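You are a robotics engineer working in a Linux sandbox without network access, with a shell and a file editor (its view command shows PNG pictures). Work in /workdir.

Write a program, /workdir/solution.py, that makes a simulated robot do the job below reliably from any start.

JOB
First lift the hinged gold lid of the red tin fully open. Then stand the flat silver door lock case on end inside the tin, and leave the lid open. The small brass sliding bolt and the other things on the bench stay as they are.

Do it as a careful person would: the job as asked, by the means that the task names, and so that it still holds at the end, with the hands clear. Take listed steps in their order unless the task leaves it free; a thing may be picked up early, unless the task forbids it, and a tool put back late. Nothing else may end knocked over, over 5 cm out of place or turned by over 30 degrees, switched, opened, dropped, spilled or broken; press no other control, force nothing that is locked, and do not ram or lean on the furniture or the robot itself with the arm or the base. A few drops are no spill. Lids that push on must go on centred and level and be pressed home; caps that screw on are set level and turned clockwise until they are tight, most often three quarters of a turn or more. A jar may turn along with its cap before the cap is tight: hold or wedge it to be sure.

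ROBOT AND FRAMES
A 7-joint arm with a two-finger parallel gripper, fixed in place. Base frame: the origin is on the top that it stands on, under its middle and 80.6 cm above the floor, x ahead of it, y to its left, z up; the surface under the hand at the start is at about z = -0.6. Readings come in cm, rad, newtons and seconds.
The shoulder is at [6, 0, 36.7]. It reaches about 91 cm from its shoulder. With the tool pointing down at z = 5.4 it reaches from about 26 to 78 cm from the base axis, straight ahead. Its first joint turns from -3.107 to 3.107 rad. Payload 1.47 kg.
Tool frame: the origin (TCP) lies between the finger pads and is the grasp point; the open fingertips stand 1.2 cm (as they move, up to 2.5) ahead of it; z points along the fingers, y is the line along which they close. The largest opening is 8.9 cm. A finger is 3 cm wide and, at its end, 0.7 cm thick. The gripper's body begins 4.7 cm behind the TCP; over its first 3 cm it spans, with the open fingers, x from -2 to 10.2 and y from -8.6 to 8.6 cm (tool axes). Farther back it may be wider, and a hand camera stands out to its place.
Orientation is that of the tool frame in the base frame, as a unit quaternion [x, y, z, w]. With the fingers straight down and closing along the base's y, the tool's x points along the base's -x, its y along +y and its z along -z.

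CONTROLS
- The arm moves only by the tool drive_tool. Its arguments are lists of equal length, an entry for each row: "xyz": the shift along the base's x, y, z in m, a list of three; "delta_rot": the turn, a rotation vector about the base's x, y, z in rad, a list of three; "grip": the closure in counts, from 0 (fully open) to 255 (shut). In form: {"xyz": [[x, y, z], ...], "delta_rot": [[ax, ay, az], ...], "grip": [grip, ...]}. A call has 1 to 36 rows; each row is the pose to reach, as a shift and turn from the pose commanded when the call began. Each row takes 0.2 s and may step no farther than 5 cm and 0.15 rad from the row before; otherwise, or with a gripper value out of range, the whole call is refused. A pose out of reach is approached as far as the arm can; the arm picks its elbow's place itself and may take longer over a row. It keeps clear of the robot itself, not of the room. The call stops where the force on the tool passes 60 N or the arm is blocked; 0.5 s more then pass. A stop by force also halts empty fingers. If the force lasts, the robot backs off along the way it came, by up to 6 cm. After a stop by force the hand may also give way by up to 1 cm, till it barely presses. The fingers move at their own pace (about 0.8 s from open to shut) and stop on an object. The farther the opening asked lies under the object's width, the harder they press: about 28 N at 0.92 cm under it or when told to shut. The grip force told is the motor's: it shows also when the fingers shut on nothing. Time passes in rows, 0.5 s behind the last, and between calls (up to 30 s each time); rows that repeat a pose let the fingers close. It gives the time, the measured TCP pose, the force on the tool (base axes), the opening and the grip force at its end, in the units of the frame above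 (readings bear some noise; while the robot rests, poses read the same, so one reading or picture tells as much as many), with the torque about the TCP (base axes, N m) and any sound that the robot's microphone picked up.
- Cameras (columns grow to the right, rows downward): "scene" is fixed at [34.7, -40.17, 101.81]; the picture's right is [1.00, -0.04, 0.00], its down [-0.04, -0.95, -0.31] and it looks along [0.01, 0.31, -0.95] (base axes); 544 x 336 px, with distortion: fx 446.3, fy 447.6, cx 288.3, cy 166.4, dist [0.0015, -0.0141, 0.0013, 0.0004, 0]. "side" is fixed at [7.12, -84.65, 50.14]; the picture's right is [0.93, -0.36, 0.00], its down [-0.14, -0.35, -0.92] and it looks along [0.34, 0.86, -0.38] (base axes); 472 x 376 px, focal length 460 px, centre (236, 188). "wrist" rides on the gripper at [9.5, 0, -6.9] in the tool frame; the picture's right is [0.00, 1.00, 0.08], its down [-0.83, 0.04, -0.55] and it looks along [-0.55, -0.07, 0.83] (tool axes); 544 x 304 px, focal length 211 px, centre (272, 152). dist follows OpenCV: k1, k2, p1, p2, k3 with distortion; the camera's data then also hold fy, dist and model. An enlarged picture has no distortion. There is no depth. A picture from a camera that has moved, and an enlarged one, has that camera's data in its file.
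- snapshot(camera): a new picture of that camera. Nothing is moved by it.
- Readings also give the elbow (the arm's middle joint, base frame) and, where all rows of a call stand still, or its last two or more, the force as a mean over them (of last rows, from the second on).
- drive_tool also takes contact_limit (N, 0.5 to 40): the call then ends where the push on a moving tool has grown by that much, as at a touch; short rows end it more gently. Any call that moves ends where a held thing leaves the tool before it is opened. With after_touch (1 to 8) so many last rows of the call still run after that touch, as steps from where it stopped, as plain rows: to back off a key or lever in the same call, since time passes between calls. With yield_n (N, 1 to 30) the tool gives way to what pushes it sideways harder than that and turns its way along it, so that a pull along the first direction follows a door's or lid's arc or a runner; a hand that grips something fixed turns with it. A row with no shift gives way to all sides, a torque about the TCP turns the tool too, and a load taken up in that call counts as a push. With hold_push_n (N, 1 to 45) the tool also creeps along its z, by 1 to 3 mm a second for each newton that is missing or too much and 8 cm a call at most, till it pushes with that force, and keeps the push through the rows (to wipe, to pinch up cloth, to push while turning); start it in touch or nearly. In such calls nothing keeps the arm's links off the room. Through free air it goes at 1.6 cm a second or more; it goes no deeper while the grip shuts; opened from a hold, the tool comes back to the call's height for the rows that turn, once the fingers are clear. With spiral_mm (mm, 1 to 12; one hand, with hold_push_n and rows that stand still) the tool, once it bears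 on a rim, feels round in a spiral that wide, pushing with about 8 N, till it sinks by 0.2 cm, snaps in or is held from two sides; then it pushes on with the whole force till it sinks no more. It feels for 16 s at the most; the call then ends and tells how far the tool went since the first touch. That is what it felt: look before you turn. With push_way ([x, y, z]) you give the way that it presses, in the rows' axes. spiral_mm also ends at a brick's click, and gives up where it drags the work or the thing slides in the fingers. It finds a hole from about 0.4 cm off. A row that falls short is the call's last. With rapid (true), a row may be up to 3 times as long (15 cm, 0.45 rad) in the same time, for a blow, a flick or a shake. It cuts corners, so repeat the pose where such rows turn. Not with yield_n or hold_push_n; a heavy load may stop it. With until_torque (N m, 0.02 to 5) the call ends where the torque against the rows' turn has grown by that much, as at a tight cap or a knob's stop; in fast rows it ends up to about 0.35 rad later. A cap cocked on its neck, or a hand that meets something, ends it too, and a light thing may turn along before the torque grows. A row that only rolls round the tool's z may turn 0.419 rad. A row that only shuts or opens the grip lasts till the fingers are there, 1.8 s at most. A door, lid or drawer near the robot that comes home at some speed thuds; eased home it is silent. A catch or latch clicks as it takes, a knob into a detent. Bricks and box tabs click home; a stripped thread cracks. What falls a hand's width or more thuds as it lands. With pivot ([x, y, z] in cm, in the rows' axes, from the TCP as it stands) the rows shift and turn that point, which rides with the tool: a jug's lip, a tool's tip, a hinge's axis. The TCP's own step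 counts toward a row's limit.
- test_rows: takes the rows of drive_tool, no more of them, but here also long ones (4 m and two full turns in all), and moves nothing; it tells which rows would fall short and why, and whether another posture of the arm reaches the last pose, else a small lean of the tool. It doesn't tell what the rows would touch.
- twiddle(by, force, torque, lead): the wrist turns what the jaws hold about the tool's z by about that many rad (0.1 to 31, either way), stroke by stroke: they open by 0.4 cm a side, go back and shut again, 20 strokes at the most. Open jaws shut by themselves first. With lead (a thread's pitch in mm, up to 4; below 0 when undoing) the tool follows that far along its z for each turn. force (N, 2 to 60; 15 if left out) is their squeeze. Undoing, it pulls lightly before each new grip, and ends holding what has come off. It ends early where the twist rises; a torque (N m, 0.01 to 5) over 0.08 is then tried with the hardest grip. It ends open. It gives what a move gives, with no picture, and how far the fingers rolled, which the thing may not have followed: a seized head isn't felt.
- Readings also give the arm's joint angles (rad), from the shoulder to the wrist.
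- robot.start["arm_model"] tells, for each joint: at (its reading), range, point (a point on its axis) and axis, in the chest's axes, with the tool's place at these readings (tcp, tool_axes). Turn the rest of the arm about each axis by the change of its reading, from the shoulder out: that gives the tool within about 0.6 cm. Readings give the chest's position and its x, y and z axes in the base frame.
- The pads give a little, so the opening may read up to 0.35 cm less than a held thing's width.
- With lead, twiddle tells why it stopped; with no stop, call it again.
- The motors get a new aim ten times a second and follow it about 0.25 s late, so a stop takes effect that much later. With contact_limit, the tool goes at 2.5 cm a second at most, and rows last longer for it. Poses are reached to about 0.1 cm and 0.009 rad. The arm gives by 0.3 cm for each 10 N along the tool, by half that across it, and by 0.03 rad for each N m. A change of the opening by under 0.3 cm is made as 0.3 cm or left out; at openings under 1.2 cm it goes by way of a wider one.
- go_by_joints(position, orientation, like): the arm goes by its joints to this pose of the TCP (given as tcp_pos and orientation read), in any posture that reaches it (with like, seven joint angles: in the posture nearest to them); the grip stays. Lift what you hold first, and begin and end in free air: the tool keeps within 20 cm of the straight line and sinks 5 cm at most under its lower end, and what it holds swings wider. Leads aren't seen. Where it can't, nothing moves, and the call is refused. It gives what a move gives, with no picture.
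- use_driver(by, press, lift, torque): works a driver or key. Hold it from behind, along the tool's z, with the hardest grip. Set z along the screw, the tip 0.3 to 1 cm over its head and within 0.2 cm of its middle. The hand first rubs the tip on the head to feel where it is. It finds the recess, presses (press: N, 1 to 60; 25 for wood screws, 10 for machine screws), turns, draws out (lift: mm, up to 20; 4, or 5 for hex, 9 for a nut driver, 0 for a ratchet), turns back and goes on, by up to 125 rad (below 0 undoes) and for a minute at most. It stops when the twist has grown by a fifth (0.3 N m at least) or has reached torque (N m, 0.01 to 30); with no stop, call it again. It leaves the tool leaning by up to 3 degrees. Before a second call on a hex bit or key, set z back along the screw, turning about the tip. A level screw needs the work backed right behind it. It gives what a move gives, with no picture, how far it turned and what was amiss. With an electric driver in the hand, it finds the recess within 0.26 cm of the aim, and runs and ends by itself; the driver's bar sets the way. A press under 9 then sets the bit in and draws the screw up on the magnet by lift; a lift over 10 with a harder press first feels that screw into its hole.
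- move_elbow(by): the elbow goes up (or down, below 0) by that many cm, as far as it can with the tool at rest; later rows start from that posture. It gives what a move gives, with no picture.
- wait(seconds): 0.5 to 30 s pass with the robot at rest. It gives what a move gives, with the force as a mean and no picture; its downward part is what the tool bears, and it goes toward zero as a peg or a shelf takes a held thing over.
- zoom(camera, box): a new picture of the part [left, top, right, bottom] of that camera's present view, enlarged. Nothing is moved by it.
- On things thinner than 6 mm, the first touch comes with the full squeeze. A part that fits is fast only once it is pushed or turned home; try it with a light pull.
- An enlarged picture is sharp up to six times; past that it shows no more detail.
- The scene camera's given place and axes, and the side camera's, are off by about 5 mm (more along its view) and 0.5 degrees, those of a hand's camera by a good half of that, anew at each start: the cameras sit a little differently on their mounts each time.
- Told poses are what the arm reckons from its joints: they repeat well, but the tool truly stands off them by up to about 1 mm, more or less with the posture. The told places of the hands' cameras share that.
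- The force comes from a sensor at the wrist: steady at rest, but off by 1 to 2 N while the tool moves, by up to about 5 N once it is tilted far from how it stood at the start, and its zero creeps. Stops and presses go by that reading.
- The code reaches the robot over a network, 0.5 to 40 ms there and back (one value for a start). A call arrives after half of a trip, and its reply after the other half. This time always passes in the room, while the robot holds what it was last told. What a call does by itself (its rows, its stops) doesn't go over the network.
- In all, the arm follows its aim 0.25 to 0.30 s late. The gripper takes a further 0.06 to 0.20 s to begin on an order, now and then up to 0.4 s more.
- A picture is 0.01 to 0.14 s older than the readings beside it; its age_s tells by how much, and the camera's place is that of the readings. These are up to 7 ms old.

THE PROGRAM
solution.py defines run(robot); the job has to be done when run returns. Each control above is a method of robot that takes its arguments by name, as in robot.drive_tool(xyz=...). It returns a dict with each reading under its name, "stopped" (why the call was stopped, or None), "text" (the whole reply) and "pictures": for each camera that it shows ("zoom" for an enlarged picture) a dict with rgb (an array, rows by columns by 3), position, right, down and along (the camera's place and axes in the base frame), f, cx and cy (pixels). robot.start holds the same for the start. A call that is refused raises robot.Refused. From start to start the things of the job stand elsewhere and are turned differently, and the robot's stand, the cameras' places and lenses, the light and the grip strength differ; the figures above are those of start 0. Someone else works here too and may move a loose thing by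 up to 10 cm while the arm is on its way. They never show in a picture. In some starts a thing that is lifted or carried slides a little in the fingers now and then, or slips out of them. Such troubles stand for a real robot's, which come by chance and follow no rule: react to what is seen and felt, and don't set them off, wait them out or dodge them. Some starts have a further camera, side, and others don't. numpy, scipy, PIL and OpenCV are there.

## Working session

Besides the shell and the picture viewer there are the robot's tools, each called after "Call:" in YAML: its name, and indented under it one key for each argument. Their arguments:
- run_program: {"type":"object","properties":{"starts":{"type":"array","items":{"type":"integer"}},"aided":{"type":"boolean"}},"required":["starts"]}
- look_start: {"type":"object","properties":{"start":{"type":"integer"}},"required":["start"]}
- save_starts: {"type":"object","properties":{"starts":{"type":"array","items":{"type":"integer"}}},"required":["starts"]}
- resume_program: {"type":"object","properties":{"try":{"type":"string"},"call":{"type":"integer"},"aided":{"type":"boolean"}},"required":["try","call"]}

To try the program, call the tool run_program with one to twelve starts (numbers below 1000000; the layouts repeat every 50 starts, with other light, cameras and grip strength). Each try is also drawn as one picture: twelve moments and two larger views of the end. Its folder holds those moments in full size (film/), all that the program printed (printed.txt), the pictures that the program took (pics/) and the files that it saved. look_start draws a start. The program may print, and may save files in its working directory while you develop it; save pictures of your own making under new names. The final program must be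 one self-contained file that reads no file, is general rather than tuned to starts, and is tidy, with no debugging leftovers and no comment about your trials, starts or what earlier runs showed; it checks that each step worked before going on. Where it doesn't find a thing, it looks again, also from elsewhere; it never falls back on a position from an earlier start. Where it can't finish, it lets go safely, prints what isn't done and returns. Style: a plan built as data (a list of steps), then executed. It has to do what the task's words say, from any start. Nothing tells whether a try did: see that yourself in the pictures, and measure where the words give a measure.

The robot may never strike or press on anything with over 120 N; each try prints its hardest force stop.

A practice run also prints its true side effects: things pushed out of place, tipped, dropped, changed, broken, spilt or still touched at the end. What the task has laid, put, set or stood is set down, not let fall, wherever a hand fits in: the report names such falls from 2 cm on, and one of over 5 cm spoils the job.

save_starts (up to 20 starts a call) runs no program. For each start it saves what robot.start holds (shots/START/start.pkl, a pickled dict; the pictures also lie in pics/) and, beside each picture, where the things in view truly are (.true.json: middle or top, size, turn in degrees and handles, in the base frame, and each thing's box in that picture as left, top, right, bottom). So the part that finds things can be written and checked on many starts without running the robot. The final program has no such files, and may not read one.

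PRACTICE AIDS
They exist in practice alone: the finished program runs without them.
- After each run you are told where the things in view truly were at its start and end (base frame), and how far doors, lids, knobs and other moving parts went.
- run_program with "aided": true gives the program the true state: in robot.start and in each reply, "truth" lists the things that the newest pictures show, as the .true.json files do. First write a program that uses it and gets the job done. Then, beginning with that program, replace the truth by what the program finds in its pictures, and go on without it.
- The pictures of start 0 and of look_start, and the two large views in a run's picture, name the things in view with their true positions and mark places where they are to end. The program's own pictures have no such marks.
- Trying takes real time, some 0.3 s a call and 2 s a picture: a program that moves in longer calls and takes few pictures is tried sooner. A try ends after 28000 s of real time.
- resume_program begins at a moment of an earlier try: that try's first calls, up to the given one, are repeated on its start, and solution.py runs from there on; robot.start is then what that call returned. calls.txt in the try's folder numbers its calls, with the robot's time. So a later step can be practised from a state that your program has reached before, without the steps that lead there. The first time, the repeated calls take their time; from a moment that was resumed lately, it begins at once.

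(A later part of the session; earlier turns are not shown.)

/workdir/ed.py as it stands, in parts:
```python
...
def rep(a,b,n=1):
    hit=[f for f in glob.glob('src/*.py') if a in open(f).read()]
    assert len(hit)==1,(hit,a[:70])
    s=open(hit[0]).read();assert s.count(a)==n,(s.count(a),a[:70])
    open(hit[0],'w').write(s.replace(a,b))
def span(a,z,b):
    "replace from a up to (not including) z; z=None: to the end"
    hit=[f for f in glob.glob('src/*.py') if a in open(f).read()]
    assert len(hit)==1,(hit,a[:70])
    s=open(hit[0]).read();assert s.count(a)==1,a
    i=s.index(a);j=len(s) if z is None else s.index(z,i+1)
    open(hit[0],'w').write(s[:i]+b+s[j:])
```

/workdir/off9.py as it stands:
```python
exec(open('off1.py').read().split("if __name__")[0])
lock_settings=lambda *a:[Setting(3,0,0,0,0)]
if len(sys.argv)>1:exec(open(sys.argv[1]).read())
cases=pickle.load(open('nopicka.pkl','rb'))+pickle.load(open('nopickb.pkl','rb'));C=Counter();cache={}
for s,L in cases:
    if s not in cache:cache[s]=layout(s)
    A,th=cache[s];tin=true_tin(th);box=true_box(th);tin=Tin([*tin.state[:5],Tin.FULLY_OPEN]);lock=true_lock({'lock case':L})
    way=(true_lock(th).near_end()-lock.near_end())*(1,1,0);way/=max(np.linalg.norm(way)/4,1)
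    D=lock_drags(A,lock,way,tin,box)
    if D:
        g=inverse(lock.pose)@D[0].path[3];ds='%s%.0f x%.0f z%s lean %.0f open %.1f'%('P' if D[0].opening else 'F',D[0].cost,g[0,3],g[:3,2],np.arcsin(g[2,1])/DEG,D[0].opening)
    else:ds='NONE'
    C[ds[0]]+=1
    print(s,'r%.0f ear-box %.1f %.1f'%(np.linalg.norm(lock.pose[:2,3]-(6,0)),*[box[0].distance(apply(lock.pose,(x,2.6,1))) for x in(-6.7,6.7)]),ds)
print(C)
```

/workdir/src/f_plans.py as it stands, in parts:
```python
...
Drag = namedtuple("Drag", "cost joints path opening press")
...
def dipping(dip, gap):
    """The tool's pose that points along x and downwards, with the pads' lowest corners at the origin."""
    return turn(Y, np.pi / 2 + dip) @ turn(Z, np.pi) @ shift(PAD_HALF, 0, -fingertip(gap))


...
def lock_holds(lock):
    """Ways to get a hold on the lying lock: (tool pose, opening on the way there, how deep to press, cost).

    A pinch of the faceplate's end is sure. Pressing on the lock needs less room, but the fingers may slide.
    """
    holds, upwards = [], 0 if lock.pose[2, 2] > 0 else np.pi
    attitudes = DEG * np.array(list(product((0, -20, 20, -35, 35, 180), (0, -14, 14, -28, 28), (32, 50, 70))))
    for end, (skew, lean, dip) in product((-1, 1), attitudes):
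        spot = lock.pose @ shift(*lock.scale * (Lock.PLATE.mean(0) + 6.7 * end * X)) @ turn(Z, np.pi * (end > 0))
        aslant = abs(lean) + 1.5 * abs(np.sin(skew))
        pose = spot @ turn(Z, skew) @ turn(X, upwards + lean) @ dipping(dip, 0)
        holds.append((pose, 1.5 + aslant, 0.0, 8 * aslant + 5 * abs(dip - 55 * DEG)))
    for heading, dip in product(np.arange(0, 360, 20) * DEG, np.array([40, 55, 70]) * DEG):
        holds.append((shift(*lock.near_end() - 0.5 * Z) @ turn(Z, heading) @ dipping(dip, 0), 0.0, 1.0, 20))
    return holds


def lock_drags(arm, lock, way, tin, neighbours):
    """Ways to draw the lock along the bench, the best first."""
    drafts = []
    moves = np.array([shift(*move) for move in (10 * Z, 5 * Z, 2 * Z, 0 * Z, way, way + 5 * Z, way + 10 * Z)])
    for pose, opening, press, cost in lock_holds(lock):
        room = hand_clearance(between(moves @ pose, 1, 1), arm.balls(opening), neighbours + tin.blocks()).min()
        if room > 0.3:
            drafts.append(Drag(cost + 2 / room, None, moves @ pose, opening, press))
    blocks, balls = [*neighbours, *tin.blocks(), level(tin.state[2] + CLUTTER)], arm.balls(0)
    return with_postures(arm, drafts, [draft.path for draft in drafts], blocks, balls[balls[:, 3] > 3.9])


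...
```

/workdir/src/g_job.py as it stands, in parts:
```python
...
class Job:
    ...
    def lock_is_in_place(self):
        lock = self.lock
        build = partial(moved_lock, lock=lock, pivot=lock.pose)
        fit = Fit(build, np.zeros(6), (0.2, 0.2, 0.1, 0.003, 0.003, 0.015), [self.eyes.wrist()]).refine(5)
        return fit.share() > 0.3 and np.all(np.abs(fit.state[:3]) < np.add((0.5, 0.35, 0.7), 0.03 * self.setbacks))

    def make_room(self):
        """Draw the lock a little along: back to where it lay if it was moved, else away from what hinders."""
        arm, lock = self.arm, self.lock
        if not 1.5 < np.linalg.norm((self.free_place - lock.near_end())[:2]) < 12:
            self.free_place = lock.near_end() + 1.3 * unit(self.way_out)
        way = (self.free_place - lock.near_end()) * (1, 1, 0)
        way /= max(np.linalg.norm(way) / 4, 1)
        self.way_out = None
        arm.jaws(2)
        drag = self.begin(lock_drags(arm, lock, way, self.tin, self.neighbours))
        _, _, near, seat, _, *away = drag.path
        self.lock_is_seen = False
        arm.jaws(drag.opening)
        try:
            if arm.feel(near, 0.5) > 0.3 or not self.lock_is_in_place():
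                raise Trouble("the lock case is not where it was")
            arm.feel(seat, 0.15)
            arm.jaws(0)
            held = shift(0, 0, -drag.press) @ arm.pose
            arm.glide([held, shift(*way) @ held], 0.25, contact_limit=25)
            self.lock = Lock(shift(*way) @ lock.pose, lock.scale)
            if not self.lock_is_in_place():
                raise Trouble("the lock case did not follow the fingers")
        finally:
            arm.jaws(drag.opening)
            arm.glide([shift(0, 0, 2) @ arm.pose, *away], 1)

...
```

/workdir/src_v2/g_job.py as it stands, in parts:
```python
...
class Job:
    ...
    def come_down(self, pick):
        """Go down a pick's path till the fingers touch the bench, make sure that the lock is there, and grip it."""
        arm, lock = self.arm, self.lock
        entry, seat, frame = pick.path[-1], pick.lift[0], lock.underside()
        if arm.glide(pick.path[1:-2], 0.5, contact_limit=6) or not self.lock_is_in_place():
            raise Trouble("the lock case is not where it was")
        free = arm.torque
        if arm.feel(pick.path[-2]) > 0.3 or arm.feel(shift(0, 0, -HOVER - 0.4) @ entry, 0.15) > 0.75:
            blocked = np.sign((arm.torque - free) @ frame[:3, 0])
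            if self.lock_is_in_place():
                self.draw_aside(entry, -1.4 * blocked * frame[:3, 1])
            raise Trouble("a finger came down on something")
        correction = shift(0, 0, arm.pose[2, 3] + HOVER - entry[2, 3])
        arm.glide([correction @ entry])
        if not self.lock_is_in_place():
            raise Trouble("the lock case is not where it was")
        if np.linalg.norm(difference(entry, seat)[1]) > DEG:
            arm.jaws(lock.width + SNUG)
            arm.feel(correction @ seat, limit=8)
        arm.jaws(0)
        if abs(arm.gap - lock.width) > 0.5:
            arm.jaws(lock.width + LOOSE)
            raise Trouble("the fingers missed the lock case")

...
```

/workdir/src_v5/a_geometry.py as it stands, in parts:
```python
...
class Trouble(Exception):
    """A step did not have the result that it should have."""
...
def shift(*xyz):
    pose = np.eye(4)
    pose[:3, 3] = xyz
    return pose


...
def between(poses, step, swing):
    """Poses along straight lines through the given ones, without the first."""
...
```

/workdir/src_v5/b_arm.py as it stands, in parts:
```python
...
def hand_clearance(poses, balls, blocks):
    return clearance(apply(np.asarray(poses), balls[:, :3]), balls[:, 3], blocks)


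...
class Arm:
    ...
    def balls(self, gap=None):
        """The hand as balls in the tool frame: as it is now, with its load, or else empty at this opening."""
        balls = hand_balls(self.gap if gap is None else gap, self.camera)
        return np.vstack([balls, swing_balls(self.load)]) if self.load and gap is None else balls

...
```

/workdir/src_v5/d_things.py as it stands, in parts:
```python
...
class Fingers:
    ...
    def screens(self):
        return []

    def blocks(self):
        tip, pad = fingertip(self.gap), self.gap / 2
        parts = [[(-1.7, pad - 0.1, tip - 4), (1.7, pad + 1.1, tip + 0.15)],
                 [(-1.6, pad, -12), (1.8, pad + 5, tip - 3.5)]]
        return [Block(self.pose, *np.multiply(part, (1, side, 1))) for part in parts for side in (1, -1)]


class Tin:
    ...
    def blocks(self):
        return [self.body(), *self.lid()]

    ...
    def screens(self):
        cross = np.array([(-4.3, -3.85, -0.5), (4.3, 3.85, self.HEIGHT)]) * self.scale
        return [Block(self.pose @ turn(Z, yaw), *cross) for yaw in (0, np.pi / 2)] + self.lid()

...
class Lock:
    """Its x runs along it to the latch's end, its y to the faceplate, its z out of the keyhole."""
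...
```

```bash
cd /workdir && cat > e47.py <<'E'
from ed import *
rep('(10 * Z, 5 * Z, 2 * Z, 0 * Z, way,','(10 * Z, 4 * Z, 0 * Z, way,')
rep('_, _, near, seat, _, *away = drag.path','_, near, seat, _, *away = drag.path')
rep('''            self.lock = Lock(shift(*way) @ lock.pose, lock.scale)
            if not self.lock_is_in_place():
                raise Trouble("the lock case did not follow''','''            if self.lock_is_in_place():
                raise Trouble("the lock case did not follow''')
rep('dipping(dip, 0), 0.0, 1.0, 20))','dipping(dip, 0), 0.0, 1.0, 14))')
span('        room = hand_clearance(between(moves @ pose','    blocks, balls = [*neighbours','''        balls = arm.balls(opening)
        room = hand_clearance(between(moves @ pose, 1, 1), balls, neighbours + tin.blocks()).min()
        overlap = max(-hand_clearance(pose, balls, lock.screens()[:1]), 0)
        if room > 0.3:
            drafts.append(Drag(cost + 2 / room + 12 * overlap, None, moves @ pose, opening, press))
''')
E
python e47.py && ./mk.sh && python off9.py | tail -1; sed -n '/^def lock_holds/,/^def held_end/p' src/f_plans.py; cat src/e_find.py
```

```text
Counter({'P': 33, 'F': 9, 'N': 1})
def lock_holds(lock):
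    """Ways to get a hold on the lying lock: (tool pose, opening on the way there, how deep to press, cost).

    A pinch of the faceplate's end is sure. Pressing on the lock needs less room, but the fingers may slide.
    """
    holds, upwards = [], 0 if lock.pose[2, 2] > 0 else np.pi
    attitudes = DEG * np.array(list(product((0, -20, 20, -35, 35, 180), (0, -14, 14, -28, 28), (32, 50, 70))))
    for end, (skew, lean, dip) in product((-1, 1), attitudes):
        spot = lock.pose @ shift(*lock.scale * (Lock.PLATE.mean(0) + 6.7 * end * X)) @ turn(Z, np.pi * (end > 0))
        aslant = abs(lean) + 1.5 * abs(np.sin(skew))
        pose = spot @ turn(Z, skew) @ turn(X, upwards + lean) @ dipping(dip, 0)
        holds.append((pose, 1.5 + aslant, 0.0, 8 * aslant + 5 * abs(dip - 55 * DEG)))
    for heading, dip in product(np.arange(0, 360, 20) * DEG, np.array([40, 55, 70]) * DEG):
        holds.append((shift(*lock.near_end() - 0.5 * Z) @ turn(Z, heading) @ dipping(dip, 0), 0.0, 1.0, 14))
    return holds


def lock_drags(arm, lock, way, tin, neighbours):
    """Ways to draw the lock along the bench, the best first."""
    drafts = []
    moves = np.array([shift(*move) for move in (10 * Z, 4 * Z, 0 * Z, way, way + 5 * Z, way + 10 * Z)])
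    for pose, opening, press, cost in lock_holds(lock):
        balls = arm.balls(opening)
        room = hand_clearance(between(moves @ pose, 1, 1), balls, neighbours + tin.blocks()).min()
        overlap = max(-hand_clearance(pose, balls, lock.screens()[:1]), 0)
        if room > 0.3:
            drafts.append(Drag(cost + 2 / room + 12 * overlap, None, moves @ pose, opening, press))
    blocks, balls = [*neighbours, *tin.blocks(), level(tin.state[2] + CLUTTER)], arm.balls(0)
    return with_postures(arm, drafts, [draft.path for draft in drafts], blocks, balls[balls[:, 3] > 3.9])


def held_end(held):
# ---------------------------------------------------------------- finding things in pictures

REACH = 105     # nothing is sought farther from the base than this


def peaks(image, apart, count):
    """The pixels of an image's highest peaks, the highest first."""
    rows, columns = np.nonzero(image == ndimage.maximum_filter(image, apart))
    order = np.argsort(-image[rows, columns])[:count]
    return np.column_stack([columns, rows])[order]


def fit_fingers(views, gap):
    """The views' poses are given in the tool frame. State: how far the fingers seem to stand from their place."""
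    return best_fit(Fit(lambda state: Fingers(shift(*state), gap), guess, (0.15, 0.15, 0.15), views, (0, 0.5))
                    for guess in product((-0.25, 0.25), repeat=3))


def fit_tilt(views, tools):
    """The turn in the tool frame that brings into line two views from one place, which are rolled differently."""
    first, second = views

    def afar(pixels):
        return first.eye + 80 * first.rays(pixels + 0.5)

    grid = np.dstack(np.meshgrid(*map(np.arange, first.size)))
    greys = [cv2.cvtColor(rgb, cv2.COLOR_RGB2GRAY) for rgb in (first.rgb, second.colours(afar(grid)))]
    shared = (first.shows(afar(grid)) & second.shows(afar(grid))).astype(np.uint8)
    corners = cv2.goodFeaturesToTrack(greys[0], 150, 0.003, 6, mask=cv2.erode(shared, np.ones((15, 15))))
    if corners is None:
        raise Trouble("its pictures show nothing to go by")
    details = [cv2.addWeighted(grey, 2, cv2.GaussianBlur(grey, (0, 0), 8), -2, 128) for grey in greys]
    matches = cv2.calcOpticalFlowPyrLK(*details, corners, None, maxLevel=2)[0]
    across = (inverse(tools[0]) @ first.pose)[:3, :2]

    def misses(tilt):
        a, b = (apply(tool @ turn(across @ tilt) @ inverse(tool), afar(pixels.reshape(-1, 2)))
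                for tool, pixels in zip(tools, (corners, matches)))
        return first.project(a) - first.project(b)

    tilt = least_squares(lambda tilt: misses(tilt).ravel(), np.zeros(2), loss="soft_l1", f_scale=0.5).x
    if np.median(np.linalg.norm(misses(tilt), axis=1)) > 1:
        raise Trouble("its pictures do not match")
    return turn(across @ tilt)


def fit_tin(views, place, bench, known=None):
    """The best fit of the tin near a place, whichever way it is turned and however far it is open."""
    scale, sure = (known.scale, (0.15, 0.008)) if known else (1, (1, 0.08))
    guesses = [(*place[:2], bench, yaw * DEG, scale, angle * DEG)
               for yaw in range(0, 360, 30) for angle in (10, 55, 100)]
    return best_fit(Fit(Tin, guess, (2, 2, sure[0] / 2, 0.25, sure[1] / 2, 0.2), views) for guess in guesses)


def spot_tins(view, bench):
    """What might be the tin among the red patches of a view, the likeliest first."""
    redness = cv2.GaussianBlur(np.clip(view.redness, -0.05, 0.3), (0, 0), 5)
    pixels = peaks(redness, 41, 8)
    places = view.ground(pixels[redness[pixels[:, 1], pixels[:, 0]] > -0.02], bench + Tin.HEIGHT / 2)
    fits = [fit_tin([view], place, bench) for place in places[np.linalg.norm(places, axis=1) < REACH][:5]]
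    return [fit.thing for fit in sorted(fits, key=Fit.score, reverse=True) if fit.score() > 25]


def lying_lock(state, rest):
    """State: x, y, bench height, yaw, scale."""
    return Lock(shift(*state[:3]) @ turn(Z, state[3]) @ rest, state[4])


def moved_lock(state, lock, pivot):
    """State: a shift, and a turn about the pivot."""
    return Lock(pivot @ shift(*state[:3]) @ turn(state[3:]) @ inverse(pivot) @ lock.pose, lock.scale)


def from_above(view, height, density=5):
    """The view as its camera would show it if it pointed straight down, with so many pixels to the cm."""
    grid = np.array(list(product(np.linspace(0, 1, 12), repeat=2))) * view.size
    shown = view.ground(grid, height)
    drop = view.eye[2] - height
    shown = shown[(np.linalg.norm(shown, axis=1) < REACH) & (np.linalg.norm(shown - view.eye, axis=1) < 2 * drop)]
    if len(shown) < 10:
        return None
    pose, focal = shift(*view.eye) @ turn(X, np.pi), density * drop
    shown = density * apply(inverse(pose), shown)[:, :2]
    pixels = np.stack(np.meshgrid(*[np.arange(low, high) + 0.5 for low, high in zip(shown.min(0), shown.max(0))]), -1)
    return View(view.colours(apply(pose, np.insert(pixels / density, 2, drop, axis=-1))), pose, focal, -shown.min(0))


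def spot_locks(view, bench):
    """Fits of what might be the lying lock in a view, the likeliest first."""
    plan = from_above(view, bench + 1.5)
    if plan is None:
        return []
    closeness = 1 / (1 + (plan.maps[:DIRECTIONS] / 2) ** 2)
    closeness -= 0.7 * cv2.blur(closeness.mean(0), (15, 15))
    margin, (width, height) = 70, plan.size
    closeness = np.pad(closeness, ((0, 0), (margin, margin), (margin, margin)))
    middle = plan.ground(plan.size[None] / 2, bench + 1.5)[0]
    guesses = []
    for rest, yaw in product(Lock.RESTS, np.arange(0, 360, 6) * DEG):
        marks = Marks(plan, lying_lock((*middle[:2], bench, yaw, 1), rest))
        corners = np.round(marks.pixels - plan.size / 2).astype(int) + margin
        total = sum(np.float32(weight) * closeness[layer, top:top + height, left:left + width]
                    for (left, top), layer, weight in zip(corners, marks.layers, marks.weights))
        for pixel in peaks(total, 25, 2):
            place = plan.ground(pixel[None] + 0.5, bench + 1.5)[0]
            guesses.append((total[pixel[1], pixel[0]], (*place[:2], bench, yaw, 1), rest))
    guesses.sort(key=lambda guess: -guess[0])
    fits = [Fit(partial(lying_lock, rest=rest), state, (0.4, 0.4, 0.1, 0.06, 0.04), [view]).refine(4)
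            for _, state, rest in guesses[:32]]
    return sorted(fits, key=Fit.score, reverse=True)


def find_carton(views, lock, bench):
    """The blue box beside the lock, as a list of one block or none."""
    places = apply(lock.pose, ring(0, 0, 0, 15, 8)[1:])
    guesses = [(*place[:2], bench, yaw * DEG, 16.3, 12.8, 8.9) for place in places for yaw in range(0, 180, 45)]
    fit = best_fit(Fit(Carton, guess, (4, 4, 0.1, 0.3, 0.7, 0.6, 0.4), views) for guess in guesses)
    if fit.share() < 0.25:
        return []
    half = fit.thing.size / 2 + 0.2
    return [Block(fit.thing.pose, half * (-1, -1, 0), half * (1, 1, 2))]


def fit_standing(views, tin, end):
    """The best fit of the lock standing in the tin with this end up."""
    upright = turn(Y, -end * np.pi / 2) @ shift(*Lock.BODY[1] * (-end, 0, -0.5) * tin.scale)
    mouth = tin.pose @ shift(0, 0, 12.7 * tin.scale)
    prior = np.zeros(6), np.array([3, 3, 0.7, 0.4, 0.4, 1])
    builds = [partial(moved_lock, lock=Lock(mouth @ turn(Z, yaw * DEG) @ upright, tin.scale), pivot=mouth)
              for yaw in range(0, 360, 20)]
    return best_fit((Fit(build, (x, y, 0, -y / 10, x / 10, 0), (0.7, 0.7, 0.4, 0.08, 0.08, 0.15), views, prior)
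                     for build in builds for x, y in product((-1.8, 0, 1.8), repeat=2)), restarts=2)


def fit_propped(views, lock):
    """The best fit near a lying lock's pose if it may rest on other things."""
    build = partial(moved_lock, lock=lock, pivot=lock.underside())
    spread, prior = (0.5, 0.5, 0.5, 0.08, 0.06, 0.06), (np.zeros(6), np.array([3, 3, 1.5, 0.3, 0.3, 0.5]))
    return best_fit(Fit(build, (0, 0, abs(roll) + 5 * abs(pitch), roll, pitch, 0), spread, views, prior)
                    for roll in (-0.3, 0, 0.3) for pitch in (-0.25, -0.1, 0, 0.1, 0.25))


def fit_held(view, tool, load):
    """The best fit of the held lock, however it has slid or swung in the fingers."""
    pads = tool @ shift(-0.8, 0, fingertip(load.width) - 0.8)
    build = partial(moved_lock, lock=Lock(tool @ load.pose, load.scale), pivot=pads)
    prior = np.zeros(6), np.array([1.5, 0.2, 1.5, 0.05, 3, 0.05])
    slides = (0, 0), (-0.6, 0.6), (0.7, 0.7), (1.2, 1.4), (-0.8, -0.4)
    fits = [best_fit(Fit(build, (x, 0, z, 0, droop * DEG, 0), (0.4, 0.1, 0.4, 0.015, 0.08, 0.015), [view], prior)
                     for droop in range(first, first + 60, 10) for x, z in slides) for first in (-20, -80, -140)]
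    return max(fits, key=lambda fit: fit.score() * abs(fit.share()))
```

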